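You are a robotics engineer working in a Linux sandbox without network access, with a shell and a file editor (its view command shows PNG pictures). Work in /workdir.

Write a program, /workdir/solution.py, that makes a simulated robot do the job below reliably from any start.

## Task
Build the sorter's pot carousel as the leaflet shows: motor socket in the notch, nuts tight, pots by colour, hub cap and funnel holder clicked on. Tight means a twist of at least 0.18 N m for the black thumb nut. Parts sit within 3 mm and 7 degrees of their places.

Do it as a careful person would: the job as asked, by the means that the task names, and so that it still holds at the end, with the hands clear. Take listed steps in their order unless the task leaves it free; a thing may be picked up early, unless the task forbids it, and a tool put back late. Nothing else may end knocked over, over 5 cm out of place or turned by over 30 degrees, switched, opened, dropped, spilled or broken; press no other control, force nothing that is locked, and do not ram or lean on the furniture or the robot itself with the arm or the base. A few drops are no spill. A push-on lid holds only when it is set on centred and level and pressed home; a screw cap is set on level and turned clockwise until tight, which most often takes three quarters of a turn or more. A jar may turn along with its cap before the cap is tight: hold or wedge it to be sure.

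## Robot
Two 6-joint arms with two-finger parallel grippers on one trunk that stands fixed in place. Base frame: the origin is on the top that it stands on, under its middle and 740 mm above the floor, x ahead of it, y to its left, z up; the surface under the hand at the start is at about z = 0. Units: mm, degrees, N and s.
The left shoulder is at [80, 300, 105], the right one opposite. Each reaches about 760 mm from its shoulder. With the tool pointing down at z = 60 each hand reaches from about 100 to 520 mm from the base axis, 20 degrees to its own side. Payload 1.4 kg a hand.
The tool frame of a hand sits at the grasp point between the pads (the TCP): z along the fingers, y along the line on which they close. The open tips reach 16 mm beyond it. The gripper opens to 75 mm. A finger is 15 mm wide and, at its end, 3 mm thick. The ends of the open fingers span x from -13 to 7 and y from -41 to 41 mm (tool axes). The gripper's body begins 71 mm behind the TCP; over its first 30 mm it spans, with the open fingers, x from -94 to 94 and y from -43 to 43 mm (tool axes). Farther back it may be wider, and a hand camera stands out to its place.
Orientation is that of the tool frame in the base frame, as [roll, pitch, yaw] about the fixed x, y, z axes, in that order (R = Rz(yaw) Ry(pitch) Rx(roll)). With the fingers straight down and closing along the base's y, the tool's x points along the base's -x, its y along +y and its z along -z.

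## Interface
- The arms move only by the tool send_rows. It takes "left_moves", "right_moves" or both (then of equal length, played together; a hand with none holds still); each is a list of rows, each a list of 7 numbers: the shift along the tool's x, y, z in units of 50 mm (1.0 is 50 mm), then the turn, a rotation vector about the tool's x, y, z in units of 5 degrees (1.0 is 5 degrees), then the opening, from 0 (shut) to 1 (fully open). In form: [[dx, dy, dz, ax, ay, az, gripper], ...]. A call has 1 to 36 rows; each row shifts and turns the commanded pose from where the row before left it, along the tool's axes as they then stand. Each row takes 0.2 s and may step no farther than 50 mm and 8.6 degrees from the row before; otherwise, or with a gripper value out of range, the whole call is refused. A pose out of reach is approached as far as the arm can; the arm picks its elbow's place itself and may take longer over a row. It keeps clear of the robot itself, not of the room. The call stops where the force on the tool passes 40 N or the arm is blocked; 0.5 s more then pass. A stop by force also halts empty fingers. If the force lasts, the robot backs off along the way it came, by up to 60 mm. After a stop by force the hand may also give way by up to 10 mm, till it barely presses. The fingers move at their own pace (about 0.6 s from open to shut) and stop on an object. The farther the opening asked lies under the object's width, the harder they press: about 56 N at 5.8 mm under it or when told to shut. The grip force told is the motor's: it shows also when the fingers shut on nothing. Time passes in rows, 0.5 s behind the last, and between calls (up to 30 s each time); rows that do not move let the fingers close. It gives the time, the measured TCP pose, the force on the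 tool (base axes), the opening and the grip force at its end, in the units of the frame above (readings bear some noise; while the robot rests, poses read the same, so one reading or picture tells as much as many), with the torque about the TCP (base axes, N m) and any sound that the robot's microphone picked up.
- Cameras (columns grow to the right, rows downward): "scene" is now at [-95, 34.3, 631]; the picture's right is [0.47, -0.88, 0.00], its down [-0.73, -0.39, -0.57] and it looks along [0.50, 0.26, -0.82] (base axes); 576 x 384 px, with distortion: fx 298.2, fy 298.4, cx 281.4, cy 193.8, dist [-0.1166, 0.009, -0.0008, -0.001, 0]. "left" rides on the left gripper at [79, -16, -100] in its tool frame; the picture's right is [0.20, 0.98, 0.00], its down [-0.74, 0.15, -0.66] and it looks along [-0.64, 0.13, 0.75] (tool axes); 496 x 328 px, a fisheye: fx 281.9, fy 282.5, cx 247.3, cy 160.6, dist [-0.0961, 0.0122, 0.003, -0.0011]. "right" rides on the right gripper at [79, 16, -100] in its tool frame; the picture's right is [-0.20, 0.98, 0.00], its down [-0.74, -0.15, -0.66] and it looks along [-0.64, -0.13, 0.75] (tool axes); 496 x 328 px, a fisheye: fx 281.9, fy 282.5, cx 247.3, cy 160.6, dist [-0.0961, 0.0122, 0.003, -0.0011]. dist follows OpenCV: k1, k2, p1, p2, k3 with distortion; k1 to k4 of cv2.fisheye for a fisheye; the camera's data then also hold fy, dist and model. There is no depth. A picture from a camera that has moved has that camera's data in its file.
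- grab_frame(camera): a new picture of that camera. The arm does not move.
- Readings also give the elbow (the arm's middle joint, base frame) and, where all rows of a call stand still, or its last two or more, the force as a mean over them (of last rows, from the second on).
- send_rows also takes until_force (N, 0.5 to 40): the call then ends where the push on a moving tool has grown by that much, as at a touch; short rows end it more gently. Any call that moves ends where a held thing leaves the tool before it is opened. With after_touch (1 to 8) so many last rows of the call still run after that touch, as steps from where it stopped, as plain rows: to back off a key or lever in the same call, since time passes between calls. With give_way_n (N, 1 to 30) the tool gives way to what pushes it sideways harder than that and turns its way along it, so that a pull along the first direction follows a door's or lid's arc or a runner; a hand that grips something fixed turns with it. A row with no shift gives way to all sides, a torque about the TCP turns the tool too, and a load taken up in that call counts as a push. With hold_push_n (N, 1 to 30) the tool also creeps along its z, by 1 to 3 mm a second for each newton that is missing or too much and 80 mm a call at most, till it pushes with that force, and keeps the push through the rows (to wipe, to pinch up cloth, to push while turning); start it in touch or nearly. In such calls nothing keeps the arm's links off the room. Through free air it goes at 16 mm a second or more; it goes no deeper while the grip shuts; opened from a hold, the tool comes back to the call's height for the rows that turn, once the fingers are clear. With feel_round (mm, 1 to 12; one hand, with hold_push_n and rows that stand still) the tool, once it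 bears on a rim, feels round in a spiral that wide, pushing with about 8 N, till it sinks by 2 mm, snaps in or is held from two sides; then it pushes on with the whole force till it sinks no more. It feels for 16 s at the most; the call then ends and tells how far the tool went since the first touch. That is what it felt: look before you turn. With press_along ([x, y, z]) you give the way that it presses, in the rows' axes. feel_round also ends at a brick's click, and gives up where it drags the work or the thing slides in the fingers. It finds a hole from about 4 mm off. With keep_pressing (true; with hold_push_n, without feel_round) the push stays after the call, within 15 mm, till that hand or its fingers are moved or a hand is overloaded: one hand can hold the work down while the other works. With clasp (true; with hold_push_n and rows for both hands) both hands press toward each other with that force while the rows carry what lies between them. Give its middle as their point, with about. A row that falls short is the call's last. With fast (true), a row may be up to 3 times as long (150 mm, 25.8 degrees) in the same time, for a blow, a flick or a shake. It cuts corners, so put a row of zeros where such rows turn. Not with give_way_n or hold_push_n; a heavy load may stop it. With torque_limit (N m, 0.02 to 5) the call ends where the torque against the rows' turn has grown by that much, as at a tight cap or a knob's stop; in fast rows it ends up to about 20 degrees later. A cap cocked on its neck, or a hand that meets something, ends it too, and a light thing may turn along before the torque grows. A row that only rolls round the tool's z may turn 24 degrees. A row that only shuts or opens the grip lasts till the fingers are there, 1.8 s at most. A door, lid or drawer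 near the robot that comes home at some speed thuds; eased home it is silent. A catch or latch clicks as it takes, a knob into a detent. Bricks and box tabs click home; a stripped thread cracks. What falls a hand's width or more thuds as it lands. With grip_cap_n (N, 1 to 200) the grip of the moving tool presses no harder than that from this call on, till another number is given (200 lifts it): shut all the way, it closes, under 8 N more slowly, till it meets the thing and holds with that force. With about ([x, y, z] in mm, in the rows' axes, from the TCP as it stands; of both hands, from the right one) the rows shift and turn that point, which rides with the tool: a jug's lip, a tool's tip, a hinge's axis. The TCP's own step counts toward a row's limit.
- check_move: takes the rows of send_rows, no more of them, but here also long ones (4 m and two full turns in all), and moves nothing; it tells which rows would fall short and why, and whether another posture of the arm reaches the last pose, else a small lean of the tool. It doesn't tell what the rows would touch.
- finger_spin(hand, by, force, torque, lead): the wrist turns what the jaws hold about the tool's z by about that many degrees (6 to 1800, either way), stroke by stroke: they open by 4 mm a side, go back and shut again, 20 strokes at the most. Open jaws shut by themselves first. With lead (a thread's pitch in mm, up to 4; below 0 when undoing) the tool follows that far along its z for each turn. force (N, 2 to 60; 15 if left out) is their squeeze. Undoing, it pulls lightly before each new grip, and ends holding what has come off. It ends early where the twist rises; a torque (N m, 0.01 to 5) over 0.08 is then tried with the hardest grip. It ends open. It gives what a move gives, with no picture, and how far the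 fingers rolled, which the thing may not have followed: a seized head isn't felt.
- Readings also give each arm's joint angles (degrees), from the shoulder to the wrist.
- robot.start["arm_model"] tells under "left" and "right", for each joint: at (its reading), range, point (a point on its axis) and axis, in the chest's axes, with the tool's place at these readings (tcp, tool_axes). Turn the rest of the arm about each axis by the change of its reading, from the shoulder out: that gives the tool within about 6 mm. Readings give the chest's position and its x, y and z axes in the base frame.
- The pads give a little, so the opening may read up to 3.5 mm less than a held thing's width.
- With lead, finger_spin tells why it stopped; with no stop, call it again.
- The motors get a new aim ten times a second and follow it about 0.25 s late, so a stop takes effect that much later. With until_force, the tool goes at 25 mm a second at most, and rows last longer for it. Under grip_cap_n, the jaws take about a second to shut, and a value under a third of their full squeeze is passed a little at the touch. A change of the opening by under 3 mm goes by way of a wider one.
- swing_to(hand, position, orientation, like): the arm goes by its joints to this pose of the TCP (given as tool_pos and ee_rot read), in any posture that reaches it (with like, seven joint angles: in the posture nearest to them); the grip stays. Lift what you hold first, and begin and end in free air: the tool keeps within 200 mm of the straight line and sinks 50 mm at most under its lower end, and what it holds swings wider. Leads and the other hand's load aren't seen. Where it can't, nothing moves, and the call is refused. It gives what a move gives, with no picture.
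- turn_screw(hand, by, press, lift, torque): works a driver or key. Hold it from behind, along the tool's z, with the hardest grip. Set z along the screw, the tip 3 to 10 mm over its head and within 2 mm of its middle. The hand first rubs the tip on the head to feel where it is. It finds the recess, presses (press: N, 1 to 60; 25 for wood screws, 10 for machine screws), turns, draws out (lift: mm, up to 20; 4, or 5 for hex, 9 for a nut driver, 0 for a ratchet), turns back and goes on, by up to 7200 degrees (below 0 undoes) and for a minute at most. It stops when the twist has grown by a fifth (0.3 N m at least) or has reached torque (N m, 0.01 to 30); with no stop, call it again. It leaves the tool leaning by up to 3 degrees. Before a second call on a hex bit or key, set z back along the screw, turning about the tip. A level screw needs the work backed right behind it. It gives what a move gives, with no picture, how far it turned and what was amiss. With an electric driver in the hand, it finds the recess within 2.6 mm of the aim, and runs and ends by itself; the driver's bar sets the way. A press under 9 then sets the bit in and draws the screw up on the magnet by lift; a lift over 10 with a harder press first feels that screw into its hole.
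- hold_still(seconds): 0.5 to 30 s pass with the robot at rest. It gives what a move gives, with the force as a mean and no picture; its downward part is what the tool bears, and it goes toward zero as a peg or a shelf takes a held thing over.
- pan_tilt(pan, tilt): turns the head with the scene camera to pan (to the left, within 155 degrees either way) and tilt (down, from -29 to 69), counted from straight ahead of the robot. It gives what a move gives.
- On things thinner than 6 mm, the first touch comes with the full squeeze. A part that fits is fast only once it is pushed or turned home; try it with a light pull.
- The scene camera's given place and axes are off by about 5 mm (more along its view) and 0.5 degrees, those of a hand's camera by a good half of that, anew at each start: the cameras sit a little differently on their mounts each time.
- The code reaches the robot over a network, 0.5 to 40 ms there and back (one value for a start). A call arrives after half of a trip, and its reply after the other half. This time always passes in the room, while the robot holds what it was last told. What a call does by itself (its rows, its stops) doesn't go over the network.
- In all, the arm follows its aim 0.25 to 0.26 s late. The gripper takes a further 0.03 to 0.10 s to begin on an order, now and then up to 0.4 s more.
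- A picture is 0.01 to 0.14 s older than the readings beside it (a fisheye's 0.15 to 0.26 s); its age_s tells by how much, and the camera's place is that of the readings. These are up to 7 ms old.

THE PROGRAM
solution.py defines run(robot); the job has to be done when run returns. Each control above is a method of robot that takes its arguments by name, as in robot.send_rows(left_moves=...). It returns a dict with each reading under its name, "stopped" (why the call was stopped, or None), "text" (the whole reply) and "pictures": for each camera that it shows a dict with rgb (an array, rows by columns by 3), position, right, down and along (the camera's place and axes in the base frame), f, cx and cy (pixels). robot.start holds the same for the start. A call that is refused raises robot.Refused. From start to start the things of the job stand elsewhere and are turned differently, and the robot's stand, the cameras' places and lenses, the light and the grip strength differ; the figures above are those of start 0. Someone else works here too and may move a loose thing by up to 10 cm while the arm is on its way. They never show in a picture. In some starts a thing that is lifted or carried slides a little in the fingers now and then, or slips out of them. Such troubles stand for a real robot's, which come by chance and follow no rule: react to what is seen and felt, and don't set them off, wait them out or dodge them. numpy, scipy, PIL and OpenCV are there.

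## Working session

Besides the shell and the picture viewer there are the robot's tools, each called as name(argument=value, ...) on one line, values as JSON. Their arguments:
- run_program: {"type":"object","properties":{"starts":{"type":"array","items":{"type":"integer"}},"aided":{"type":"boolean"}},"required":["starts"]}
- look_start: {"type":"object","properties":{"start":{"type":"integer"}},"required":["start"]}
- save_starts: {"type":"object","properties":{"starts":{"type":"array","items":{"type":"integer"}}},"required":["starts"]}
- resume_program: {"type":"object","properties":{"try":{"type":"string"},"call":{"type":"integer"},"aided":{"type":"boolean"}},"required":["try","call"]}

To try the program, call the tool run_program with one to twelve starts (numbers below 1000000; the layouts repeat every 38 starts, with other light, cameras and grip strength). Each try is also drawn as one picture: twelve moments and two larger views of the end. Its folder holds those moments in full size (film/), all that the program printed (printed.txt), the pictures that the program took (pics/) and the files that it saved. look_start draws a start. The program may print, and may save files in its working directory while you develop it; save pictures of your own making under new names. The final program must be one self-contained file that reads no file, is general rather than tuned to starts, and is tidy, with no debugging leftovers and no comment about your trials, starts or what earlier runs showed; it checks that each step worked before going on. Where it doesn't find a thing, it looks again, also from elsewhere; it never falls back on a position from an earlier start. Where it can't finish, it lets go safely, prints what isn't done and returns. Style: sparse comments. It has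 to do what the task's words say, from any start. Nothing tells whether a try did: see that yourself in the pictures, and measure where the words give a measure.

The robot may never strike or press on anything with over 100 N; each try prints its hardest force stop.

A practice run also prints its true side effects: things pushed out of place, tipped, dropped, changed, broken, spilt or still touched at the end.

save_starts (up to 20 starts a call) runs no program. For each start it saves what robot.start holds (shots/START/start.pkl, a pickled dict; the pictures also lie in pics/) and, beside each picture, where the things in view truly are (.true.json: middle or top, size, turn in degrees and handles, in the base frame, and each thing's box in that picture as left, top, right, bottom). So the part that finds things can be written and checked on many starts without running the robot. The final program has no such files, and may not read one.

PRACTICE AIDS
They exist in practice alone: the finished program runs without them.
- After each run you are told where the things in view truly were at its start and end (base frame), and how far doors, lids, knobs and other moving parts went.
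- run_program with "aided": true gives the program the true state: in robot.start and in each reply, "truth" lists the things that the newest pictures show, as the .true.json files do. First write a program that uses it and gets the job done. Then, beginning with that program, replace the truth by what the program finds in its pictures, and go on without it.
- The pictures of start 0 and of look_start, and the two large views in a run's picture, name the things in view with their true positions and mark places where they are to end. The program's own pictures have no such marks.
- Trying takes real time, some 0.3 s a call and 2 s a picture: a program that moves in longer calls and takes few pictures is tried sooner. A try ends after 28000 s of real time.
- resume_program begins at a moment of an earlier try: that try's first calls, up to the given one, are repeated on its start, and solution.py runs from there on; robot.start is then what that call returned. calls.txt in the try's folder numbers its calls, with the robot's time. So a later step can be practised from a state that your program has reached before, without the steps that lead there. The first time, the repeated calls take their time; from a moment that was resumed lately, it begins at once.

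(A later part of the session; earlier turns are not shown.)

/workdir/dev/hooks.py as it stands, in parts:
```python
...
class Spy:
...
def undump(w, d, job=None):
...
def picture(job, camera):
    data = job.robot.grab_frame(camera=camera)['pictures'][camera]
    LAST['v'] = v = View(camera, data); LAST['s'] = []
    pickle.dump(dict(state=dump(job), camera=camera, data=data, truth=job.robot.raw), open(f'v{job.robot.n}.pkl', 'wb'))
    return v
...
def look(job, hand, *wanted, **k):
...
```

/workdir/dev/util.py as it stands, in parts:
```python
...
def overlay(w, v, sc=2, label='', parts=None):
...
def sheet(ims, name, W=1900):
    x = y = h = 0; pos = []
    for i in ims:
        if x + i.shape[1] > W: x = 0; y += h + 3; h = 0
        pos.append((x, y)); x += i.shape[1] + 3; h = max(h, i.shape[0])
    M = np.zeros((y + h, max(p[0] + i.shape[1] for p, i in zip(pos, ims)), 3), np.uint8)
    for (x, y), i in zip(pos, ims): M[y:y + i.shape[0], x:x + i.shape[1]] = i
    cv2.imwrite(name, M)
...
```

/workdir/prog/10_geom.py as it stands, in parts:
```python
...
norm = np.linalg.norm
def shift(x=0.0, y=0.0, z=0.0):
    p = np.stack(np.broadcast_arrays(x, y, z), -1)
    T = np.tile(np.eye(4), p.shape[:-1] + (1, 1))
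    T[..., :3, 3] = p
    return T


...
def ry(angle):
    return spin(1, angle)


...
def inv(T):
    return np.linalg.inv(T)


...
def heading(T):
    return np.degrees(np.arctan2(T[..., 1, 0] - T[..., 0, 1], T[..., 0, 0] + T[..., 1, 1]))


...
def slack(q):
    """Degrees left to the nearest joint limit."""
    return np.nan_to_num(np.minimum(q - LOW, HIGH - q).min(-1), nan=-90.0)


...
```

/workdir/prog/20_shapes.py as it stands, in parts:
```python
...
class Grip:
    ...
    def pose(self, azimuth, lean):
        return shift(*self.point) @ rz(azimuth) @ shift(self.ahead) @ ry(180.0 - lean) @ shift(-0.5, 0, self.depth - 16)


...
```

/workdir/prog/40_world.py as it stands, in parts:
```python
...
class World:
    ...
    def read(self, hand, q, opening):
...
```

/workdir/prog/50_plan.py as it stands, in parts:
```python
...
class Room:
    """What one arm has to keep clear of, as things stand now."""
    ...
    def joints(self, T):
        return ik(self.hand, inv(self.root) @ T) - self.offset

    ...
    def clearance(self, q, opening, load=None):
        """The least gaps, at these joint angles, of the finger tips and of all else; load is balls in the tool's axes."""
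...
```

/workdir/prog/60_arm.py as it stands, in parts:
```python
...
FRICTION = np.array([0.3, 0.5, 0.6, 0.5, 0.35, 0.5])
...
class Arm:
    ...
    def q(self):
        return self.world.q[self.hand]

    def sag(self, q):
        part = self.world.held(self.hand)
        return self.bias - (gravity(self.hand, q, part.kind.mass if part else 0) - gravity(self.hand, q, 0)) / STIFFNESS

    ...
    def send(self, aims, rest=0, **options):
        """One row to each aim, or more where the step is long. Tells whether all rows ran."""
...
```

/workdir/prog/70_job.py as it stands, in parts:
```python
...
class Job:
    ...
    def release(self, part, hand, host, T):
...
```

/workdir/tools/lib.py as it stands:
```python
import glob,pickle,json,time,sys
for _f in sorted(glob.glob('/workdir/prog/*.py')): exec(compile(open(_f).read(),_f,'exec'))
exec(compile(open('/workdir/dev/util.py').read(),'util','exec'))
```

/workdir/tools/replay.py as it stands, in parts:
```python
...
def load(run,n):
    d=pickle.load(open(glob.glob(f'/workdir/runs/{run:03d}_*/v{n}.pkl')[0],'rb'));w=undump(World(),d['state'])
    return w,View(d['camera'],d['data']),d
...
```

run_program(starts=[33], aided=true)

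```text
start 33: the program ran to its end; ended at 463 s after 253 calls; force stops 0; side effects: car nut1 is still touched; picture: runs/013_start33/film.png
truly, at the start (base frame, mm): carousel base middle [371.0, 232.0, 94.0], turned 13.0 degrees; stepper motor middle [126.0, 34.0, 49.0], turned 85.0 degrees; motor plate middle [342.0, 2.0, 15.0], turned -90.0 degrees; turntable middle [388.0, 575.0, 15.0], turned -90.0 degrees; red sorting pot middle [248.0, 548.0, 22.0], turned -90.0 degrees; yellow sorting pot middle [324.0, 446.0, 22.0], turned -103.0 degrees; green sorting pot middle [62.0, 452.0, 18.0], turned 129.0 degrees; blue sorting pot middle [254.0, 463.0, 22.0], turned -90.0 degrees; feed funnel middle [438.0, -121.0, 31.0], turned -90.0 degrees; black thumb nut middle [243.0, 9.0, 11.0], turned -21.0 degrees; black thumb nut middle [195.0, -71.0, 7.0], turned -55.0 degrees; hub cap middle [419.0, 459.0, 12.0], turned -108.0 degrees; funnel holder middle [435.0, -3.0, 14.0], turned -90.0 degrees; teal club t-shirt middle [331.0, -342.0, 39.0], its own corners (two of the hem, then the upper outer ends) [[412.0, -347.0, 6.0], [336.0, -365.0, 5.0], [315.0, -244.0, 5.0], [392.0, -415.0, 7.0]], the middle of its top edge [239.0, -290.0, 6.0], 17% lying open; shirt basket middle [340.0, -332.0, 40.0], turned 180.0 degrees; grey pot tray middle [350.0, 533.0, 5.0], turned -90.0 degrees
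truly, at the end (base frame, mm): carousel base middle [370.0, 233.0, 94.0], turned 12.0 degrees; stepper motor middle [346.0, 225.0, 70.0], turned 12.0 degrees; motor plate middle [346.0, 229.0, 64.0], turned 12.0 degrees; turntable middle [388.0, 575.0, 15.0], turned -90.0 degrees; red sorting pot middle [248.0, 548.0, 22.0], turned -90.0 degrees; yellow sorting pot middle [324.0, 446.0, 22.0], turned -103.0 degrees; green sorting pot middle [62.0, 452.0, 18.0], turned 129.0 degrees; blue sorting pot middle [254.0, 463.0, 22.0], turned -90.0 degrees; feed funnel middle [438.0, -121.0, 31.0], turned -90.0 degrees; black thumb nut middle [394.0, 239.0, 80.0], turned -45.0 degrees; black thumb nut middle [297.0, 218.0, 80.0], turned 133.0 degrees; hub cap middle [419.0, 459.0, 12.0], turned -108.0 degrees; funnel holder middle [435.0, -3.0, 14.0], turned -90.0 degrees; white motor tray middle [350.0, -33.0, 20.0], turned -90.0 degrees; teal club t-shirt middle [331.0, -342.0, 39.0], its own corners (two of the hem, then the upper outer ends) [[412.0, -347.0, 6.0], [336.0, -365.0, 5.0], [315.0, -244.0, 5.0], [392.0, -415.0, 7.0]], the middle of its top edge [239.0, -290.0, 6.0], 17% lying open; carousel leaflet middle [607.0, 264.0, 133.0], turned -90.0 degrees
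-0.3  -0.19]
  look 200 l base 0.79/1, plate 0.88/6, motor 0.76/2, second 0.71/0, yellow 0.87/2, bluepo 0.91/1  base~[ 0.2 -0.5  0.1]
[200] gate 6.5 [0 0] [-0.14 -0.09  5.67  0.16 -0.16 -0.19]
  look 205 l base 0.77/1, plate 0.89/3, motor 0.77/1, second 0.70/0, bluepo 0.90/0, yellow 0.85/1  base~[ 1.2 -0.4  0.1]
[205] gate 6.5 [0.56 0.57] [-0.07  0.21  5.86  0.09 -0.06 -0.06]
  look 210 l base 0.74/4, plate 0.88/1, motor 0.75/1, second 0.71/0, yellow 0.90/1, bluepo 0.90/0  base~[ 1.2 -0.4  0.1]
[210] gate 6.5 [-0.37  0.71] [-0.11  0.3   5.92  0.19 -0.22 -0.12]
  look 214 l base 0.74/0, plate 0.89/4, motor 0.78/2, second 0.70/0, bluepo 0.90/0, yellow 0.88/0  base~[ 1.2 -0.4  0.1]
[214] gate 6.5 [-0.79 -0.14] [-0.03  0.26  5.94  0.15 -0.23 -0.15]
  look 217 l base 0.75/0, plate 0.89/3, motor 0.74/1, second 0.69/0, bluepo 0.90/1, yellow 0.89/1  base~[ 0.1 -0.4  0.1]
[217] gate 6.5 [-0.11 -0.79] [ 0.07  0.12  5.96  0.36 -0.13 -0.02]
  look 222 l base 0.78/1, plate 0.90/4, motor 0.77/1, second 0.67/0, bluepo 0.90/0, yellow 0.87/1  base~[ 1.1 -0.4  0. ]
[222] gate 6.5 [ 0.72 -0.35] [ 0.13  0.22  6.12  0.34 -0.09  0.17]
  look 227 l base 0.81/1, plate 0.88/3, motor 0.77/1, second 0.69/0, bluepo 0.90/0, yellow 0.87/0  base~[ 1.1 -0.3  0. ]
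[227] gate 6.5 [-0.05  1.6 ] [ 0.13  0.29  6.12  0.09 -0.29  0.04]
  look 230 l base 0.76/3, plate 0.89/2, motor 0.75/2, second 0.68/0, bluepo 0.90/1, yellow 0.88/1  base~[ 1.1 -0.3  0. ]
[230] gate 6.5 [-1.28  0.96] [-0.01  0.39  5.97  0.18 -0.42 -0.02]
  look 235 l base 0.73/1, plate 0.90/5, motor 0.77/2, second 0.65/0, bluepo 0.90/0, yellow 0.87/0  base~[ 1.1 -0.3  0. ]
[235] gate 6.5 [-1.55 -0.4 ] [-0.03  0.18  6.02  0.18 -0.23 -0.28]
  look 240 l base 0.72/0, plate 0.87/3, motor 0.72/1, second 0.63/0, bluepo 0.88/1, yellow 0.89/1  base~[ 1.  -0.3  0. ]
[240] gate 6.5 [-0.65 -1.46] [-1.34 -2.08  6.51  0.16  0.06  0.1 ]
  look 245 l base 0.77/2, plate 0.88/4, motor 0.66/2, second 0.70/0, bluepo 0.89/0, yellow 0.88/1  base~[ 1.  -0.3 -0. ]
[245] gate 6.5 [ 0.74 -1.42] [ 0.78 -2.1   6.68  0.01  0.01  0.29]
  look 250 l base 0.79/5, plate 0.89/8, motor 0.74/1, second 0.69/0, bluepo 0.89/5, yellow 0.89/2  base~[ 1.  -0.3 -0. ]
[250] gate 6.5 [ 1.57 -0.31] [0.49 0.1  6.2  0.25 0.02 0.06]
  look 253 l base 0.75/4, plate 0.89/6, motor 0.76/1, second 0.67/0, bluepo 0.89/3, yellow 0.89/2  base~[ 1.  -0.3 -0. ]
[253] gate 6.5 [1.22 1.03] [ 0.46  0.2   6.23  0.12 -0.13 -0.  ]
TROUBLE the second nut does not go in
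CK 253 end  t=0 cpu=17
```

```bash
cd /workdir; grep -v "^  look" runs/013_start33/printed.txt | cut -c1-150 | sed 's/head pan.*//' | head -70; grep -c look runs/013_start33/printed.txt; grep "MISS\|\*" runs/013_start33/printed.txt
```

```text
CK 6 motor  t=0 cpu=1
[6] leg motor left 0.44 False
[25] gate 13.4 [0 0] [ 0.69 -0.06 12.3   0.11  0.06 -0.03]
[30] gate 13.4 [0 0] [-0.17 -0.1  11.31  0.31  0.21 -0.29]
[31] down [ 0.13  0.28  2.11  0.11 -0.07  0.  ]
[32] press 4 [-0.52  0.24  0.15 -0.01  0.08 -0.04] [-0.02 -0.07  0.04  0.09 -0.05 -0.06] 
[33] press 8 [-1.17 -0.39 -0.52 -0.12  0.29 -0.06] [-0.01  0.04  0.04  0.09 -0.26 -0.06] 
[35] end [-0.42  0.11  0.49  0.15 -0.03 -0.19]
CK 38 plate  t=0 cpu=3
[38] leg plate left 0.3 False
[59] gate 57 [0 0] [ 0.7   0.28 55.28  0.37  0.21 -0.16]
[64] gate 26 [0 0] [-1.53  0.49 22.1   0.3   0.87  0.18]
[69] gate 12.4 [0 0] [0.34 0.65 8.95 0.16 0.53 0.04]
[70] down [ 0.46 -0.14  4.43 -0.12 -0.06 -0.09]
[71] press 4 [ 0.49  0.35  3.89 -0.18 -0.18 -0.  ] [-0.16 -0.32 -0.55  0.63 -0.11 -0.15] 
[72] press 8 [ 0.53  1.03  3.31 -0.15 -0.14  0.01] [-0.27 -0.31 -0.43  0.53 -0.1  -0.25] 
[73] press 14 [-0.07  0.64  2.32 -0.05 -0.06 -0.03] [-0.12 -0.24 -0.27  0.43 -0.03 -0.15] 
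[74] press 20 [-0.47  0.73  1.45 -0.02 -0.07 -0.08] [-0.08 -0.29 -0.02  0.22  0.   -0.15] 
[75] press 28 [-2.55  1.36 -2.84 -0.13  0.94  0.06] [-0.34  0.28  0.43  0.1  -0.52 -0.25] 
[77] end [ 0.68  0.25  3.84 -0.88  0.01  0.26]
CK 80 first nut  t=0 cpu=6
[80] leg first nut left 1.37 False
[98] gate 6.5 [0 0] [ 0.4  -0.    5.09 -0.3   0.37 -0.29]
[103] gate 6.5 [0 0] [ 0.56  0.07  5.1  -0.12 -0.04 -0.18]
[106] gate 6.5 [0 0] [ 0.62 -0.1   5.13 -0.3   0.15 -0.25]
[111] gate 6.5 [0.56 0.57] [ 0.58 -0.03  5.1  -0.35  0.1  -0.36]
[116] gate 6.5 [-0.37  0.71] [ 0.7  -0.08  5.05 -0.53  0.01 -0.11]
[121] gate 6.5 [-0.79 -0.14] [ 0.41 -0.17  6.08 -0.09 -0.17 -0.13]
[126] gate 6.5 [-0.11 -0.79] [1.09 0.08 6.41 0.11 0.08 0.09]
[131] gate 6.5 [ 0.72 -0.35] [ 0.81 -0.01  5.06 -0.17  0.25 -0.06]
[136] gate 6.5 [-0.05  1.6 ] [ 0.86 -0.07  5.03 -0.43  0.1  -0.1 ]
[141] gate 6.5 [-1.28  0.96] [ 0.67  0.13  5.08 -0.25 -0.13 -0.56]
[146] gate 6.5 [-1.55 -0.4 ] [ 0.71  0.04  5.08 -0.2  -0.19 -0.41]
[151] gate 6.5 [-0.65 -1.46] [ 0.77  0.04  5.04  0.06  0.08 -0.31]
[155] gate 6.5 [ 0.74 -1.42] [ 0.85 -0.06  5.02 -0.07  0.2  -0.04]
[160] gate 6.5 [ 1.57 -0.31] [ 1.07 -0.28  4.93 -0.31  0.24 -0.12]
[161] down [ 1.31  0.61  5.28 -0.09 -0.13 -0.7 ]
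[162] press 4 [ 1.75 -0.01  4.39 -0.21 -0.33 -0.71] [ 0.04 -0.22 -0.81  0.7  -0.26 -0.72] 
[163] press 8 [ 2.28 -0.57  3.5  -0.41 -0.43 -0.7 ] [ 0.05 -0.15 -0.76  0.59 -0.49 -0.72] 
[164] press 14 [ 2.7  -1.15  2.36 -0.51 -0.43 -0.87] [ 0.14 -0.1  -0.59  0.39 -0.58 -0.82] 
[165] press 20 [ 2.84 -1.47  1.17 -0.63 -0.45 -0.86] [ 0.13 -0.03 -0.44  0.19 -0.7  -0.82] 
[166] press 28 [ 1.59 -1.7  -1.4  -0.93 -0.25 -0.69] [-0.02  0.11 -0.05 -0.05 -0.89 -0.82] 
[168] end [ 0.96 -0.11  4.89 -0.12 -0.13 -0.85]
CK 171 second nut  t=0 cpu=11
[171] leg second nut left 0.57 False
[190] gate 6.5 [0 0] [-0.24 -0.16  5.37  0.21 -0.33 -0.04]
[195] gate 6.5 [0 0] [-0.19  0.05  5.62  0.32 -0.3  -0.19]
[200] gate 6.5 [0 0] [-0.14 -0.09  5.67  0.16 -0.16 -0.19]
[205] gate 6.5 [0.56 0.57] [-0.07  0.21  5.86  0.09 -0.06 -0.06]
[210] gate 6.5 [-0.37  0.71] [-0.11  0.3   5.92  0.19 -0.22 -0.12]
[214] gate 6.5 [-0.79 -0.14] [-0.03  0.26  5.94  0.15 -0.23 -0.15]
[217] gate 6.5 [-0.11 -0.79] [ 0.07  0.12  5.96  0.36 -0.13 -0.02]
[222] gate 6.5 [ 0.72 -0.35] [ 0.13  0.22  6.12  0.34 -0.09  0.17]
[227] gate 6.5 [-0.05  1.6 ] [ 0.13  0.29  6.12  0.09 -0.29  0.04]
[230] gate 6.5 [-1.28  0.96] [-0.01  0.39  5.97  0.18 -0.42 -0.02]
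[235] gate 6.5 [-1.55 -0.4 ] [-0.03  0.18  6.02  0.18 -0.23 -0.28]
[240] gate 6.5 [-0.65 -1.46] [-1.34 -2.08  6.51  0.16  0.06  0.1 ]
[245] gate 6.5 [ 0.74 -1.42] [ 0.78 -2.1   6.68  0.01  0.01  0.29]
[250] gate 6.5 [ 1.57 -0.31] [0.49 0.1  6.2  0.25 0.02 0.06]
[253] gate 6.5 [1.22 1.03] [ 0.46  0.2   6.23  0.12 -0.13 -0.  ]
TROUBLE the second nut does not go in
CK 253 end  t=0 cpu=17
66
  look 25 l base 0.78/4  MISSED motor base~[-0.7  1.8  0.1]
  look 30 l base 0.75/1  MISSED motor base~[-0.7  1.8  0.1]
  look 171 l base 0.79/4, plate 0.82/3, motor 0.78/3, firstn* 0.80/9 
```

```bash
cd /workdir && cat >> dev/hooks.py <<'E'
def resume(robot, run, n):
    import glob
    job = Job(Spy(robot)); d = pickle.load(open((glob.glob(f'/workdir/runs/{run:03d}_*/ck{n}.pkl') + glob.glob(f'/workdir/runs/{run:03d}_*/v{n}.pkl'))[0], 'rb'))
    undump(job.world, d.get('state', d), job); return job
E
cat > dev/e3.py <<'E'
def run(robot):
    job = resume(robot, 13, 190); w = job.world; h = 'left'; arm = job.arms[h]; nut = w.parts['second nut']; base = w.parts['base']
    job.look(h, nut)
    grip = nut.kind.grips[0]
    def tool(az, z): return w.pose(base) @ shift(-50, 0, 67 + z) @ grip.pose(az, 0)
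    az0 = heading(inv(w.pose(base)) @ w.pose(h) @ ry(180)); print('az0', az0)
    room = Room(w, h, [nut]); A = np.arange(-180, 181, 10.); q = room.joints(np.array([tool(a, 0) for a in A]))
    ok = (slack(q) > 4); print(A[ok], np.min(room.clearance(q[ok], 42), 0))
    def truth():
        job.picture(h); t = min((t for t in job.robot.raw if 'nut' in t['name']), key=lambda t: norm(np.subtract(t['centre'][:2], w.pose(nut)[:2, 3]))); return t
    def turn(a, b, z, **kw):
        way = [w.joints(h, tool(x, z)) for x in np.linspace(a, b, 2 + int(abs(a - b) / 7.5))[1:]]
        lead = .8 * FRICTION * np.clip(np.diff([arm.q, *way], axis=0) / .2, -1, 1)
        return arm.send([p + arm.sag(p) + l for p, l in zip(way, lead)], rest=1, **kw)
    hi, lo = az0 + 40, az0 - 60; z = 5.5; a = az0
    for k in range(30):
        if z > 1.2:
            turn(a, lo, z - .5); print(k, 'lag', arm.aim - arm.q, 'tq', arm.reply['left_ft_torque'])
        else:
            for b in np.arange(a - 6, lo, -6):
                turn(b + 6, b, z - .5); print(k, int(b), 'lag', arm.aim - arm.q, 'tq', arm.reply['left_ft_torque'])
                if abs(arm.aim - arm.q)[5] > 14: print(truth()); return
            lo_ = b
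        t = truth(); z = t['foot_top_z'][0] - 67; print(t)
        arm.grip(38); turn(lo, hi, z); arm.grip(0); a = hi
E
./mk hooks e3
```

```text
1505 solution.py
```

resume_program(try="013_start33", call=190, aided=true)

```text
start 33: the program ran to its end; ended at 764 s after 331 calls; force stops 0; side effects: car nut1 is still touched; picture: runs/014_start33/film.png
truly, at the start (base frame, mm): carousel base middle [371.0, 232.0, 94.0], turned 13.0 degrees; stepper motor middle [126.0, 34.0, 49.0], turned 85.0 degrees; motor plate middle [342.0, 2.0, 15.0], turned -90.0 degrees; turntable middle [388.0, 575.0, 15.0], turned -90.0 degrees; red sorting pot middle [248.0, 548.0, 22.0], turned -90.0 degrees; yellow sorting pot middle [324.0, 446.0, 22.0], turned -103.0 degrees; green sorting pot middle [62.0, 452.0, 18.0], turned 129.0 degrees; blue sorting pot middle [254.0, 463.0, 22.0], turned -90.0 degrees; feed funnel middle [438.0, -121.0, 31.0], turned -90.0 degrees; black thumb nut middle [243.0, 9.0, 11.0], turned -21.0 degrees; black thumb nut middle [195.0, -71.0, 7.0], turned -55.0 degrees; hub cap middle [419.0, 459.0, 12.0], turned -108.0 degrees; funnel holder middle [435.0, -3.0, 14.0], turned -90.0 degrees; teal club t-shirt middle [331.0, -342.0, 39.0], its own corners (two of the hem, then the upper outer ends) [[412.0, -347.0, 6.0], [336.0, -365.0, 5.0], [315.0, -244.0, 5.0], [392.0, -415.0, 7.0]], the middle of its top edge [239.0, -290.0, 6.0], 17% lying open; shirt basket middle [340.0, -332.0, 40.0], turned 180.0 degrees; grey pot tray middle [350.0, 533.0, 5.0], turned -90.0 degrees
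truly, at the end (base frame, mm): carousel base middle [376.0, 267.0, 94.0], turned 35.0 degrees; stepper motor middle [358.0, 250.0, 70.0], turned 35.0 degrees; motor plate middle [356.0, 253.0, 64.0], turned 36.0 degrees; turntable middle [388.0, 575.0, 15.0], turned -90.0 degrees; yellow sorting pot middle [324.0, 446.0, 22.0], turned -103.0 degrees; green sorting pot middle [62.0, 452.0, 18.0], turned 129.0 degrees; blue sorting pot middle [254.0, 463.0, 22.0], turned -90.0 degrees; feed funnel middle [438.0, -121.0, 31.0], turned -90.0 degrees; black thumb nut middle [396.0, 281.0, 80.0], turned -22.0 degrees; black thumb nut middle [314.0, 224.0, 74.0], turned 89.0 degrees; hub cap middle [419.0, 459.0, 12.0], turned -108.0 degrees; funnel holder middle [435.0, -3.0, 14.0], turned -90.0 degrees; white motor tray middle [350.0, -33.0, 20.0], turned -90.0 degrees; teal club t-shirt middle [331.0, -342.0, 39.0], its own corners (two of the hem, then the upper outer ends) [[412.0, -347.0, 6.0], [336.0, -365.0, 5.0], [315.0, -244.0, 5.0], [392.0, -415.0, 7.0]], the middle of its top edge [239.0, -290.0, 6.0], 17% lying open; carousel leaflet middle [607.0, 264.0, 133.0], turned -90.0 degrees; shirt basket middle [340.0, -332.0, 40.0], turned 180.0 degrees
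g left the tool; the commanded pose is now the measured one
   TEXT 489 send_rows stopped in row 2 (left hand): the held thing left the tool; the commanded pose is now the measured one
28 -7 lag [ 0.5  -0.09  0.19  0.04 -0.06  0.76] tq [-0.01, 0.12, -0.03]
28 -13 lag [ 0.84  0.68 -0.69 -2.37 -0.71  0.68] tq [-0.08, -0.07, 0.09]
28 -19 lag [ 0.94  0.5  -0.59 -2.59 -1.06  0.32] tq [-0.06, -0.06, 0.08]
28 -25 lag [ 0.93  0.6  -0.71 -2.52 -1.23  0.54] tq [0.01, -0.04, 0.08]
28 -31 lag [ 1.    0.52 -0.63 -2.62 -1.44  0.69] tq [0.01, -0.12, 0.11]
28 -37 lag [ 1.21  0.44 -0.57 -2.72 -1.42  0.62] tq [0.03, -0.01, 0.08]
28 -43 lag [ 0.79  0.13 -0.3  -2.43 -1.25  0.47] tq [0.13, 0.01, 0.1]
28 -49 lag [ 0.64 -0.41  0.5  -2.39 -1.2   0.18] tq [0.01, 0.02, 0.05]
28 -55 lag [ 0.7  -0.4   0.44 -0.28 -0.33  0.5 ] tq [0.08, 0.07, 0.12]
{'name': 'black thumb nut', 'centre': [315.0, 223.0, 74.0], 'size': [26.0, 26.0, 14.0], 'yaw': 90.0, 'tilt': 0, 'foot_top_z': [67.0, 81.0]}
29 34 lag [ 0.7   0.52 -0.47  1.77  1.34 -2.66] tq [-0.2, -0.18, 0.48]
29 28 lag [ 0.71  0.18 -0.22  1.07  1.31 -3.07] tq [-0.26, -0.07, 0.52]
29 22 lag [ 0.68  0.48 -0.49  1.02  1.4  -0.61] tq [-0.13, -0.08, 0.2]
29 16 lag [ 0.74  0.44 -0.51  0.54  1.23 -1.61] tq [-0.2, -0.08, 0.31]
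   STOP 506 send_rows stopped in row 2 (left hand): the held thing left the tool; the commanded pose is now the measured one
   TEXT 506 send_rows stopped in row 2 (left hand): the held thing left the tool; the commanded pose is now the measured one
29 10 lag [ 0.5  -0.09  0.19  0.02 -0.08  0.76] tq [-0.04, 0.06, 0.01]
29 4 lag [ 0.46  0.71 -0.38 -1.67  0.91  0.06] tq [-0.08, -0.06, 0.06]
29 -1 lag [ 0.63  0.74 -0.39 -1.82  0.86  0.2 ] tq [0.06, 0.04, 0.1]
29 -7 lag [ 0.6   0.62 -0.33 -2.1   0.5   0.19] tq [-0.03, -0.03, 0.06]
29 -13 lag [ 0.59  0.71 -0.44 -2.04  0.31  0.29] tq [-0.03, 0.0, 0.08]
29 -19 lag [ 0.67  0.7  -0.47 -2.17 -0.01  0.21] tq [0.04, 0.03, 0.08]
29 -25 lag [ 0.82  0.81 -0.6  -2.11 -0.16  0.44] tq [-0.05, 0.04, 0.06]
29 -31 lag [ 0.67  0.78 -0.6  -2.06 -0.44  0.08] tq [-0.08, -0.05, 0.08]
29 -37 lag [ 0.7   0.48 -0.33 -2.27 -0.61  0.22] tq [0.02, -0.06, 0.06]
29 -43 lag [ 0.71  0.07  0.47 -2.31 -0.8   0.26] tq [0.01, 0.06, 0.05]
29 -49 lag [ 0.69 -0.09  0.16 -1.34 -0.53  0.49] tq [0.06, 0.05, 0.1]
29 -55 lag [ 0.52 -0.09 -0.45 -0.46 -0.57  0.18] tq [-0.02, 0.06, 0.0]
{'name': 'black thumb nut', 'centre': [315.0, 223.0, 74.0], 'size': [26.0, 26.0, 14.0], 'yaw': 89.0, 'tilt': 0, 'foot_top_z': [67.0, 81.0]}
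```

```bash
cd /workdir && grep -v "   TEXT" runs/014_start33/printed.txt | sed "s/{'name': 'black thumb nut', //; s/'size': \[26.0, 26.0, 14.0\], //" | cut -c1-130 | head -75
```

```text
  look 191 l base 0.75/1, plate 0.87/5, motor 0.76/2, second 0.68/1, yellow 0.88/3, bluepo 0.89/1 
az0 0.39399343501839273
[-150. -140. -130. -120. -110. -100.  -90.  -80.  -70.  -60.  -50.  -40.  -30.  -20.  -10.    0.   10.   20.   30.   40.   50.   6
0 lag [ 1.63  0.01  0.2  -0.01 -1.21  0.77] tq [-0.34, 0.17, 0.09]
'centre': [299.0, 226.0, 80.0], 'yaw': 73.0, 'tilt': 0, 'foot_top_z': [73.0, 87.0]}
1 lag [ 1.87 -0.53  0.14 -1.63 -4.84  0.78] tq [0.08, 0.03, 0.18]
'centre': [310.0, 227.0, 80.0], 'yaw': 19.0, 'tilt': 0, 'foot_top_z': [73.0, 87.0]}
2 lag [ 2.11 -0.53  0.42 -0.96 -3.46  0.99] tq [-0.05, 0.05, 0.12]
'centre': [310.0, 226.0, 80.0], 'yaw': -81.0, 'tilt': 0, 'foot_top_z': [73.0, 87.0]}
3 lag [ 2.06 -0.73  0.67 -0.71 -2.93  1.18] tq [-0.25, 0.36, 0.14]
'centre': [310.0, 225.0, 79.0], 'yaw': -178.0, 'tilt': 0, 'foot_top_z': [72.0, 86.0]}
4 lag [ 2.   -0.89  0.96 -1.06 -3.16  0.89] tq [-0.33, 0.1, 0.09]
'centre': [310.0, 225.0, 79.0], 'yaw': 83.0, 'tilt': 0, 'foot_top_z': [72.0, 86.0]}
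5 lag [ 1.93 -0.74  0.92 -1.14 -3.11  0.88] tq [-0.2, 0.13, 0.11]
'centre': [310.0, 224.0, 79.0], 'yaw': -15.0, 'tilt': 0, 'foot_top_z': [72.0, 86.0]}
6 lag [ 2.04 -0.9   1.13 -1.17 -2.81  0.78] tq [-0.12, 0.02, 0.13]
'centre': [310.0, 224.0, 79.0], 'yaw': -115.0, 'tilt': 0, 'foot_top_z': [72.0, 86.0]}
7 lag [ 1.88 -0.92  0.93 -0.85 -2.84  1.19] tq [-0.37, 0.25, 0.06]
'centre': [310.0, 224.0, 78.0], 'yaw': 146.0, 'tilt': 0, 'foot_top_z': [71.0, 85.0]}
8 lag [ 1.8  -0.9   1.15 -1.25 -3.16  0.89] tq [-0.05, 0.12, 0.13]
'centre': [310.0, 224.0, 78.0], 'yaw': 50.0, 'tilt': 0, 'foot_top_z': [71.0, 85.0]}
9 lag [ 1.98 -1.09  1.36 -1.05 -2.34  1.19] tq [-0.29, 0.52, 0.1]
'centre': [310.0, 223.0, 78.0], 'yaw': -53.0, 'tilt': 0, 'foot_top_z': [71.0, 85.0]}
10 lag [ 1.91 -1.32  1.52 -1.26 -2.46  0.79] tq [-0.22, 0.2, 0.08]
'centre': [310.0, 223.0, 77.0], 'yaw': -153.0, 'tilt': 0, 'foot_top_z': [70.0, 84.0]}
11 lag [ 1.71 -1.36  1.77 -1.26 -2.36  1.1 ] tq [-0.25, 0.23, 0.07]
'centre': [310.0, 222.0, 77.0], 'yaw': 107.0, 'tilt': 0, 'foot_top_z': [70.0, 84.0]}
12 lag [ 2.   -1.48  1.9  -1.52 -2.05  0.99] tq [-0.2, 0.06, 0.08]
'centre': [310.0, 222.0, 77.0], 'yaw': 8.0, 'tilt': 0, 'foot_top_z': [70.0, 84.0]}
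13 lag [ 1.53 -1.53  2.01 -1.45 -2.31  0.88] tq [-0.33, 0.35, 0.13]
'centre': [310.0, 221.0, 77.0], 'yaw': -94.0, 'tilt': 0, 'foot_top_z': [70.0, 84.0]}
14 lag [ 1.68 -1.53  2.08 -1.28 -1.84  0.98] tq [-0.26, 0.28, 0.02]
'centre': [309.0, 221.0, 76.0], 'yaw': 166.0, 'tilt': 0, 'foot_top_z': [69.0, 83.0]}
15 lag [ 1.77 -1.68  2.22 -1.59 -1.94  0.88] tq [-0.22, 0.25, 0.11]
'centre': [309.0, 221.0, 76.0], 'yaw': 67.0, 'tilt': 0, 'foot_top_z': [69.0, 83.0]}
16 lag [ 1.6  -1.64  2.2  -1.64 -2.15  0.99] tq [-0.24, 0.35, 0.08]
'centre': [309.0, 221.0, 76.0], 'yaw': -31.0, 'tilt': 0, 'foot_top_z': [69.0, 83.0]}
17 lag [ 1.54 -1.72  2.38 -1.78 -2.11  0.48] tq [-0.21, 0.11, 0.1]
'centre': [309.0, 220.0, 76.0], 'yaw': -128.0, 'tilt': 0, 'foot_top_z': [68.0, 83.0]}
18 34 lag [ 0.21 -0.9   1.85 -0.56  0.12 -1.17] tq [-0.08, 0.07, 0.1]
18 28 lag [ 0.47 -0.01  1.65 -0.51  0.1  -0.57] tq [-0.04, -0.38, 0.09]
18 22 lag [ 0.6  -0.04  1.7  -0.55  0.39 -0.01] tq [-0.1, -0.14, 0.06]
18 16 lag [ 0.71 -0.09  1.73 -0.76  0.38  0.19] tq [-0.08, -0.08, 0.1]
18 10 lag [ 0.76 -0.23  1.87 -1.09  0.19  0.05] tq [-0.09, 0.04, 0.05]
18 4 lag [ 0.81 -0.25  1.57 -0.89 -0.24 -0.04] tq [-0.31, -0.04, 0.07]
18 -1 lag [ 0.9   0.02  1.63 -1.05 -0.5   0.21] tq [-0.14, 0.02, 0.04]
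18 -7 lag [ 1.08 -0.13  1.58 -1.1  -0.53  0.09] tq [-0.2, -0.07, 0.08]
18 -13 lag [ 1.17 -0.3   1.62 -1.21 -0.73  0.29] tq [-0.24, -0.06, 0.08]
18 -19 lag [ 1.3  -0.51  1.49 -1.11 -0.74  0.51] tq [-0.23, 0.03, 0.07]
18 -25 lag [ 1.3  -0.42  1.56 -1.18 -0.91  0.54] tq [-0.21, -0.07, 0.06]
18 -31 lag [ 1.38 -0.63  1.5  -1.2  -1.14  0.59] tq [-0.4, 0.12, 0.08]
18 -37 lag [ 1.41 -0.68  1.52 -1.22 -1.32  0.62] tq [-0.25, 0.19, 0.1]
18 -43 lag [ 1.49 -0.94  1.64 -1.3  -1.55  0.47] tq [-0.18, -0.02, 0.11]
18 -49 lag [ 1.53 -1.16  1.86 -1.5  -1.75  0.6 ] tq [-0.39, 0.36, 0.08]
18 -55 lag [ 1.5  -1.46  2.16 -1.72 -2.03  0.7 ] tq [-0.31, 0.19, 0.08]
'centre': [309.0, 220.0, 75.0], 'yaw': 138.0, 'tilt': 0, 'foot_top_z': [68.0, 82.0]}
19 34 lag [ 0.37 -0.87  1.74 -0.4   0.31 -0.56] tq [-0.02, 0.14, 0.08]
19 28 lag [ 0.44 -0.2   1.74 -0.3   0.39 -0.48] tq [-0.3, -0.22, 0.06]
19 22 lag [ 0.65 -0.3   1.82 -0.76  0.5  -0.03] tq [-0.26, -0.08, 0.12]
19 16 lag [ 0.7  -0.3   1.7  -0.8   0.4  -0.21] tq [-0.08, -0.08, 0.09]
19 10 lag [ 0.78 -0.43  1.98 -1.18  0.38  0.36] tq [-0.28, -0.22, 0.04]
19 4 lag [ 0.84 -0.56  1.47 -0.78  0.1  -0.04] tq [-0.25, -0.01, 0.06]
19 -1 lag [ 0.89 -0.21  1.79 -1.24 -0.28  0.31] tq [-0.24, -0.01, 0.06]
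19 -7 lag [ 1.03 -0.61  1.54 -1.03 -0.47 -0.02] tq [-0.14, 0.0, 0.08]
19 -13 lag [ 1.09 -0.32  1.57 -1.17 -0.75  0.39] tq [-0.22, -0.13, 0.11]
19 -19 lag [ 1.18 -0.75  1.79 -1.44 -0.82  0.61] tq [-0.26, 0.11, 0.09]
19 -25 lag [ 1.34 -0.91  1.65 -1.32 -0.93  0.54] tq [-0.34, 0.11, 0.08]
19 -31 lag [ 1.28 -0.91  1.67 -1.38 -1.23  0.69] tq [-0.45, 0.08, 0.06]
19 -37 lag [ 1.43 -0.95  1.69 -1.38 -1.33  0.53] tq [-0.37, 0.14, 0.09]
19 -43 lag [ 1.35 -1.06  1.82 -1.5  -1.62  0.66] tq [-0.26, 0.07, 0.07]
19 -49 lag [ 1.35 -1.37  2.05 -1.7  -1.9   0.58] tq [-0.04, -0.03, 0.07]
19 -55 lag [ 1.33 -1.65  2.24 -1.85 -2.28  0.28] tq [-0.18, 0.23, 0.1]
'centre': [309.0, 220.0, 75.0], 'yaw': 43.0, 'tilt': 0, 'foot_top_z': [68.0, 82.0]}
20 34 lag [ 0.36 -0.91  2.06 -0.73  0.25 -0.65] tq [0.21, 0.24, 0.06]
20 28 lag [ 0.44 -0.46  2.22 -1.01  0.39  0.03] tq [-0.24, -0.32, 0.08]
```

```bash
cd /workdir && ls runs/014_start33 | head -20 | tr '\n' ' '; python3 - <<'E'
import pickle,glob,re
for f in sorted(glob.glob('/workdir/runs/014_start33/v*.pkl'),key=lambda f:int(re.findall(r'v(\d+)',f)[0])):
    d=pickle.load(open(f,'rb'));print(f[-8:-4],[(t['centre'][:2],t['yaw']) for t in d['truth'] if t['name']=='carousel base'],d['state']['opening']['left'],end=' ')
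E
grep -v "   TEXT" runs/014_start33/printed.txt | sed "s/{'name': 'black thumb nut', //; s/'size': \[26.0, 26.0, 14.0\], //" | cut -c1-130 | grep "^2[1-3] \|centre\|STOP" | tail -n +21| head -64
```

```text
calls.txt film film.png o191.jpg pics printed.txt solution.py v191.pkl v193.pkl v198.pkl v203.pkl v208.pkl v213.pkl v218.pkl v223.pkl v228.pkl v233.pkl v238.pkl v243.pkl v248.pkl v191 [([371.0, 233.0], 13.0)] 24.9 v193 [([373.0, 238.0], 9.0)] 24.9 v198 [([378.0, 259.0], 25.0)] 21.5 v203 [([378.0, 258.0], 25.0)] 23.5 v208 [([378.0, 257.0], 26.0)] 24.1 v213 [([378.0, 257.0], 26.0)] 24.1 v218 [([378.0, 257.0], 26.0)] 23.5 v223 [([378.0, 257.0], 26.0)] 23.8 v228 [([377.0, 257.0], 26.0)] 24.1 v233 [([377.0, 256.0], 26.0)] 23.8 v238 [([377.0, 256.0], 26.0)] 24.4 v243 [([377.0, 256.0], 26.0)] 24.1 v248 [([377.0, 255.0], 26.0)] 24.4 v253 [([377.0, 255.0], 26.0)] 24.4 v258 [([377.0, 255.0], 27.0)] 24.1 v263 [([377.0, 255.0], 27.0)] 24.6 v268 [([376.0, 255.0], 27.0)] 24.6 v273 [([376.0, 255.0], 26.0)] 24.4 v278 [([376.0, 254.0], 27.0)] 24.1 v298 [([376.0, 254.0], 27.0)] 24.6 v318 [([376.0, 254.0], 27.0)] 24.6 v338 [([376.0, 254.0], 27.0)] 24.4 v358 [([376.0, 254.0], 27.0)] 24.1 v378 [([376.0, 254.0], 27.0)] 24.4 v398 [([376.0, 254.0], 27.0)] 0.0 v418 [([377.0, 266.0], 36.0)] 0.0 v438 [([377.0, 267.0], 36.0)] 0.0 v458 [([377.0, 267.0], 36.0)] 0.0 v478 [([376.0, 267.0], 36.0)] 0.0 v498 [([376.0, 267.0], 36.0)] 0.0 v518 [([376.0, 267.0], 35.0)] 0.0 'centre': [309.0, 220.0, 75.0], 'yaw': -53.0, 'tilt': 0, 'foot_top_z': [68.0, 82.0]}
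21 34 lag [ 0.43 -0.99  2.13 -0.78  0.11 -0.56] tq [-0.09, -0.05, 0.09]
21 28 lag [ 0.56 -0.35  2.19 -0.87  0.08 -0.19] tq [-0.25, -0.35, 0.07]
21 22 lag [ 0.61 -0.51  2.2  -0.95  0.18  0.06] tq [0.2, 0.24, 0.03]
21 16 lag [ 0.79 -0.45  2.07 -1.03 -0.01 -0.1 ] tq [-0.28, -0.13, 0.05]
21 10 lag [ 0.78 -0.4   2.19 -1.19 -0.19  0.36] tq [-0.21, -0.11, 0.07]
21 4 lag [ 0.96 -0.84  2.11 -1.23 -0.24  0.36] tq [0.04, -0.03, 0.03]
21 -1 lag [ 0.91 -0.73  1.91 -1.1  -0.38  0.2 ] tq [-0.21, -0.04, 0.09]
21 -7 lag [ 0.98 -0.65  2.16 -1.53 -0.75  0.19] tq [-0.33, -0.21, 0.14]
21 -13 lag [ 1.06 -0.82  1.9  -1.24 -0.82  0.59] tq [0.0, -0.02, 0.09]
21 -19 lag [ 1.11 -0.56  1.8  -1.21 -1.04  0.21] tq [-0.24, -0.06, 0.09]
21 -25 lag [ 1.23 -0.59  1.78 -1.17 -1.03  0.64] tq [-0.14, -0.19, 0.07]
21 -31 lag [ 1.25 -0.71  1.78 -1.24 -1.21  0.78] tq [-0.16, -0.09, 0.1]
21 -37 lag [ 1.4  -0.81  1.81 -1.3  -1.31  0.52] tq [-0.37, -0.05, 0.07]
21 -43 lag [ 1.39 -0.93  1.93 -1.32 -1.45  0.57] tq [-0.13, 0.05, 0.07]
21 -49 lag [ 1.36 -1.23  2.2  -1.5  -1.61  0.79] tq [-0.08, 0.15, 0.1]
21 -55 lag [ 1.42 -1.48  2.44 -1.71 -1.77  0.69] tq [-0.2, 0.11, 0.09]
'centre': [309.0, 220.0, 74.0], 'yaw': -148.0, 'tilt': 0, 'foot_top_z': [67.0, 81.0]}
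22 34 lag [ 0.28 -1.23  2.53 -1.14 -0.16 -0.75] tq [0.12, 0.42, 0.07]
22 28 lag [ 0.43 -0.51  2.34 -1.06  0.14 -0.27] tq [0.26, 0.35, 0.04]
22 22 lag [ 0.57 -0.29  2.27 -1.08  0.17 -0.02] tq [-0.26, -0.27, 0.06]
22 16 lag [ 0.66 -0.4   2.37 -1.27  0.2   0.19] tq [0.15, 0.09, 0.06]
22 10 lag [ 0.65 -0.51  2.23 -1.25 -0.   -0.04] tq [0.15, 0.18, 0.08]
22 4 lag [ 0.73 -0.25  2.21 -1.3  -0.38  0.06] tq [-0.33, -0.13, 0.03]
22 -1 lag [ 0.78 -0.19  2.   -1.18 -0.59  0.2 ] tq [-0.03, 0.11, 0.07]
22 -7 lag [ 0.88 -0.25  2.25 -1.52 -0.74  0.39] tq [-0.23, -0.23, 0.06]
22 -13 lag [ 0.98 -0.74  2.04 -1.37 -0.84  0.29] tq [-0.38, -0.06, 0.08]
22 -19 lag [ 1.07 -0.49  2.07 -1.45 -0.91  0.41] tq [-0.29, -0.22, 0.04]
22 -25 lag [ 1.22 -0.7   1.93 -1.34 -1.02  0.14] tq [-0.47, -0.03, 0.11]
22 -31 lag [ 1.3  -0.59  1.93 -1.33 -1.14 -0.01] tq [-0.49, 0.0, 0.11]
22 -37 lag [ 1.44 -0.73  2.   -1.48 -1.24 -0.07] tq [-0.12, -0.1, 0.23]
22 -43 lag [ 1.62 -0.88  2.14 -1.55 -1.3  -0.44] tq [-0.16, -0.12, 0.22]
22 -49 lag [ 1.6  -1.1   2.34 -1.66 -1.53 -0.61] tq [-0.39, 0.0, 0.33]
22 -55 lag [ 1.76 -1.41  2.59 -1.83 -1.7  -1.21] tq [-0.16, -0.15, 0.37]
'centre': [309.0, 220.0, 74.0], 'yaw': 122.0, 'tilt': 0, 'foot_top_z': [67.0, 81.0]}
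23 34 lag [ 0.55 -1.04  2.24 -0.92  0.17 -1.76] tq [0.01, 0.01, 0.33]
23 28 lag [ 0.64 -0.21  2.12 -1.06  0.15 -2.47] tq [0.21, 0.36, 0.38]
23 22 lag [ 0.75 -0.36  2.17 -1.35  0.17 -2.82] tq [0.06, -0.15, 0.57]
23 16 lag [ 0.92 -0.58  2.07 -1.36  0.13 -3.21] tq [0.11, 0.21, 0.47]
23 10 lag [ 1.04 -0.59  2.23 -1.59 -0.01 -3.25] tq [-0.13, -0.03, 0.58]
23 4 lag [ 1.14 -0.68  1.95 -1.44 -0.25 -3.74] tq [0.02, -0.07, 0.7]
23 -1 lag [ 1.33 -0.62  2.27 -1.82 -0.45 -3.88] tq [-0.15, 0.11, 0.71]
23 -7 lag [ 1.47 -0.85  1.98 -1.59 -0.52 -4.31] tq [-0.07, 0.12, 0.79]
23 -13 lag [ 1.44 -0.26  1.68 -1.49 -0.78 -3.6 ] tq [0.06, 0.09, 0.66]
23 -19 lag [ 1.68 -0.24  1.92 -1.92 -0.72 -4.09] tq [-0.16, 0.08, 0.83]
23 -25 lag [ 1.48 -0.83  1.83 -2.11 -1.   -2.37] tq [-0.16, -0.02, 0.56]
23 -31 lag [ 1.61 -0.83  1.74 -2.28 -1.25 -2.91] tq [-0.25, -0.04, 0.63]
23 -37 lag [ 1.53 -0.9   1.78 -2.52 -1.73 -3.27] tq [0.33, -0.05, 0.64]
23 -43 lag [ 1.45 -1.04  1.92 -3.   -1.92 -0.74] tq [-0.12, 0.09, 0.29]
23 -49 lag [ 1.77 -1.25  2.07 -3.3  -2.02 -1.02] tq [-0.09, 0.06, 0.37]
   STOP 397 send_rows stopped in row 2 (left hand): the held thing left the tool; the commanded pose is now the measured one
23 -55 lag [ 0.5  -0.09  0.19  0.05 -0.02  0.76] tq [0.05, 0.04, -0.01]
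'centre': [309.0, 220.0, 74.0], 'yaw': 86.0, 'tilt': 0, 'foot_top_z': [67.0, 81.0]}
   STOP 409 send_rows stopped in row 2 (left hand): the held thing left the tool; the commanded pose is now the measured one
'centre': [316.0, 222.0, 74.0], 'yaw': 95.0, 'tilt': 0, 'foot_top_z': [67.0, 81.0]}
   STOP 427 send_rows stopped in row 2 (left hand): the held thing left the tool; the commanded pose is now the measured one
'centre': [316.0, 223.0, 74.0], 'yaw': 94.0, 'tilt': 0, 'foot_top_z': [67.0, 81.0]}
   STOP 448 send_rows stopped in row 2 (left hand): the held thing left the tool; the commanded pose is now the measured one
'centre': [316.0, 223.0, 74.0], 'yaw': 93.0, 'tilt': 0, 'foot_top_z': [67.0, 81.0]}
   STOP 468 send_rows stopped in row 2 (left hand): the held thing left the tool; the commanded pose is now the measured one
'centre': [315.0, 223.0, 74.0], 'yaw': 91.0, 'tilt': 0, 'foot_top_z': [67.0, 81.0]}
   STOP 489 send_rows stopped in row 2 (left hand): the held thing left the tool; the commanded pose is now the measured one
'centre': [315.0, 223.0, 74.0], 'yaw': 90.0, 'tilt': 0, 'foot_top_z': [67.0, 81.0]}
   STOP 506 send_rows stopped in row 2 (left hand): the held thing left the tool; the commanded pose is now the measured one
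```

```bash
cd /workdir && python3 - <<'E'
exec(open('/workdir/tools/replay.py').read())
sheet([overlay(*load(14,n)[:2],1.25,str(n)) for n in (191,193,198,203)],'view/a.png',1300)
E
```

```text
(no output)
```

View /workdir/view/a.png

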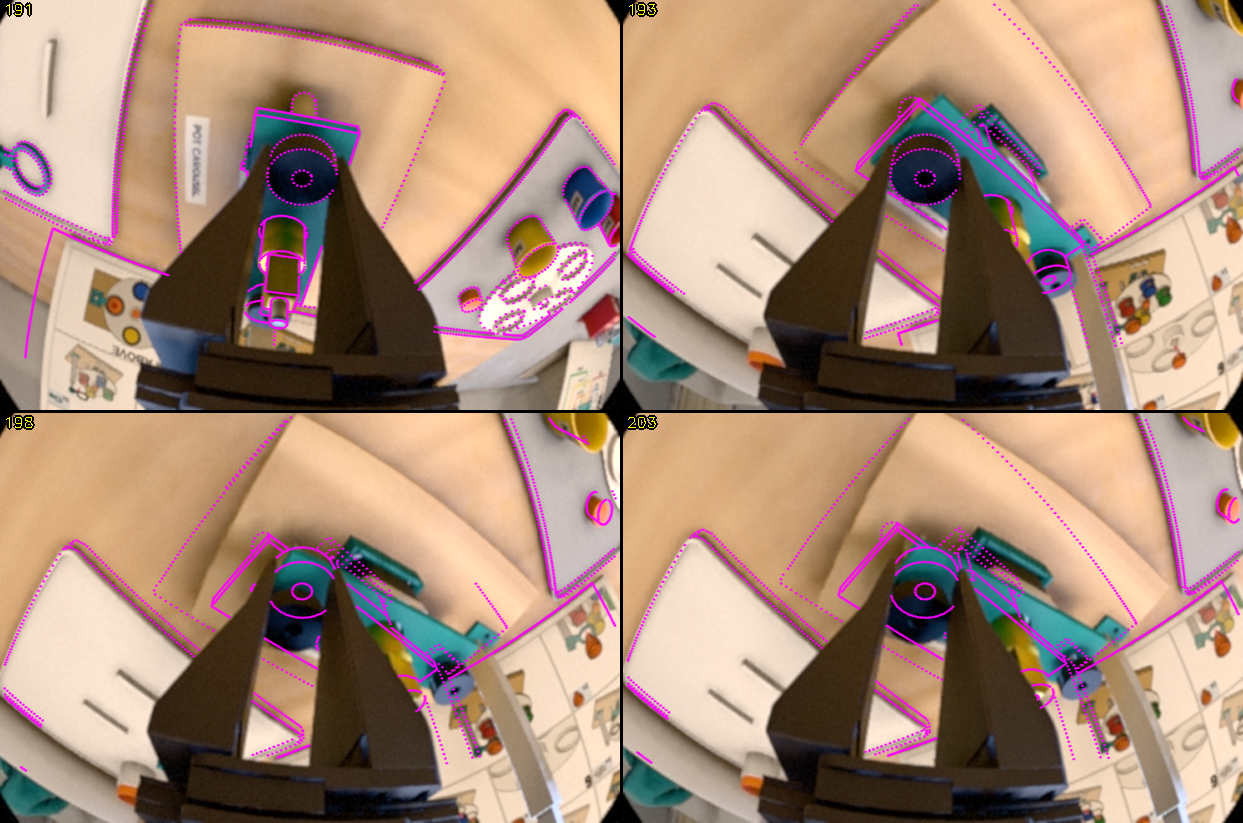

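```bash
cd /workdir
python3 tools/replay.py 13 19,21,25,30 motor; grep "look \(17\|19\|2[0-9]\|3[0-9]\) " runs/013_start33/printed.txt
```

```text
  look 20 l base 0.84/2, motor 0.67/1  motor~[-0.7  1.2  1.1] base~[-0.7  2.   0.1]
  look 25 l base 0.78/4  MISSED motor base~[-0.7  1.8  0.1]
  look 30 l base 0.75/1  MISSED motor base~[-0.7  1.8  0.1]
  look 35 l base 0.81/1, motor 0.62/1  motor~[-0.7  1.6  0.7] base~[-0.7  1.9  0.2]
  look 38 l base 0.80/1, motor 0.71/1  motor~[-0.6  1.6  0.2]Traceback (most recent call last):
  File "/workdir/tools/replay.py", line 21, in <module>
    w,v,d=load(int(sys.argv[1]),int(n))
          ~~~~^^^^^^^^^^^^^^^^^^^^^^^^^
  File "/workdir/tools/replay.py", line 4, in load
    d=pickle.load(open(glob.glob(f'/workdir/runs/{run:03d}_*/v{n}.pkl')[0],'rb'));w=undump(World(),d['state'])
                       ~~~~~~~~~~~~~~~~~~~~~~~~~~~~~~~~~~~~~~~~~~~~~~~~^^^
IndexError: list index out of range
```

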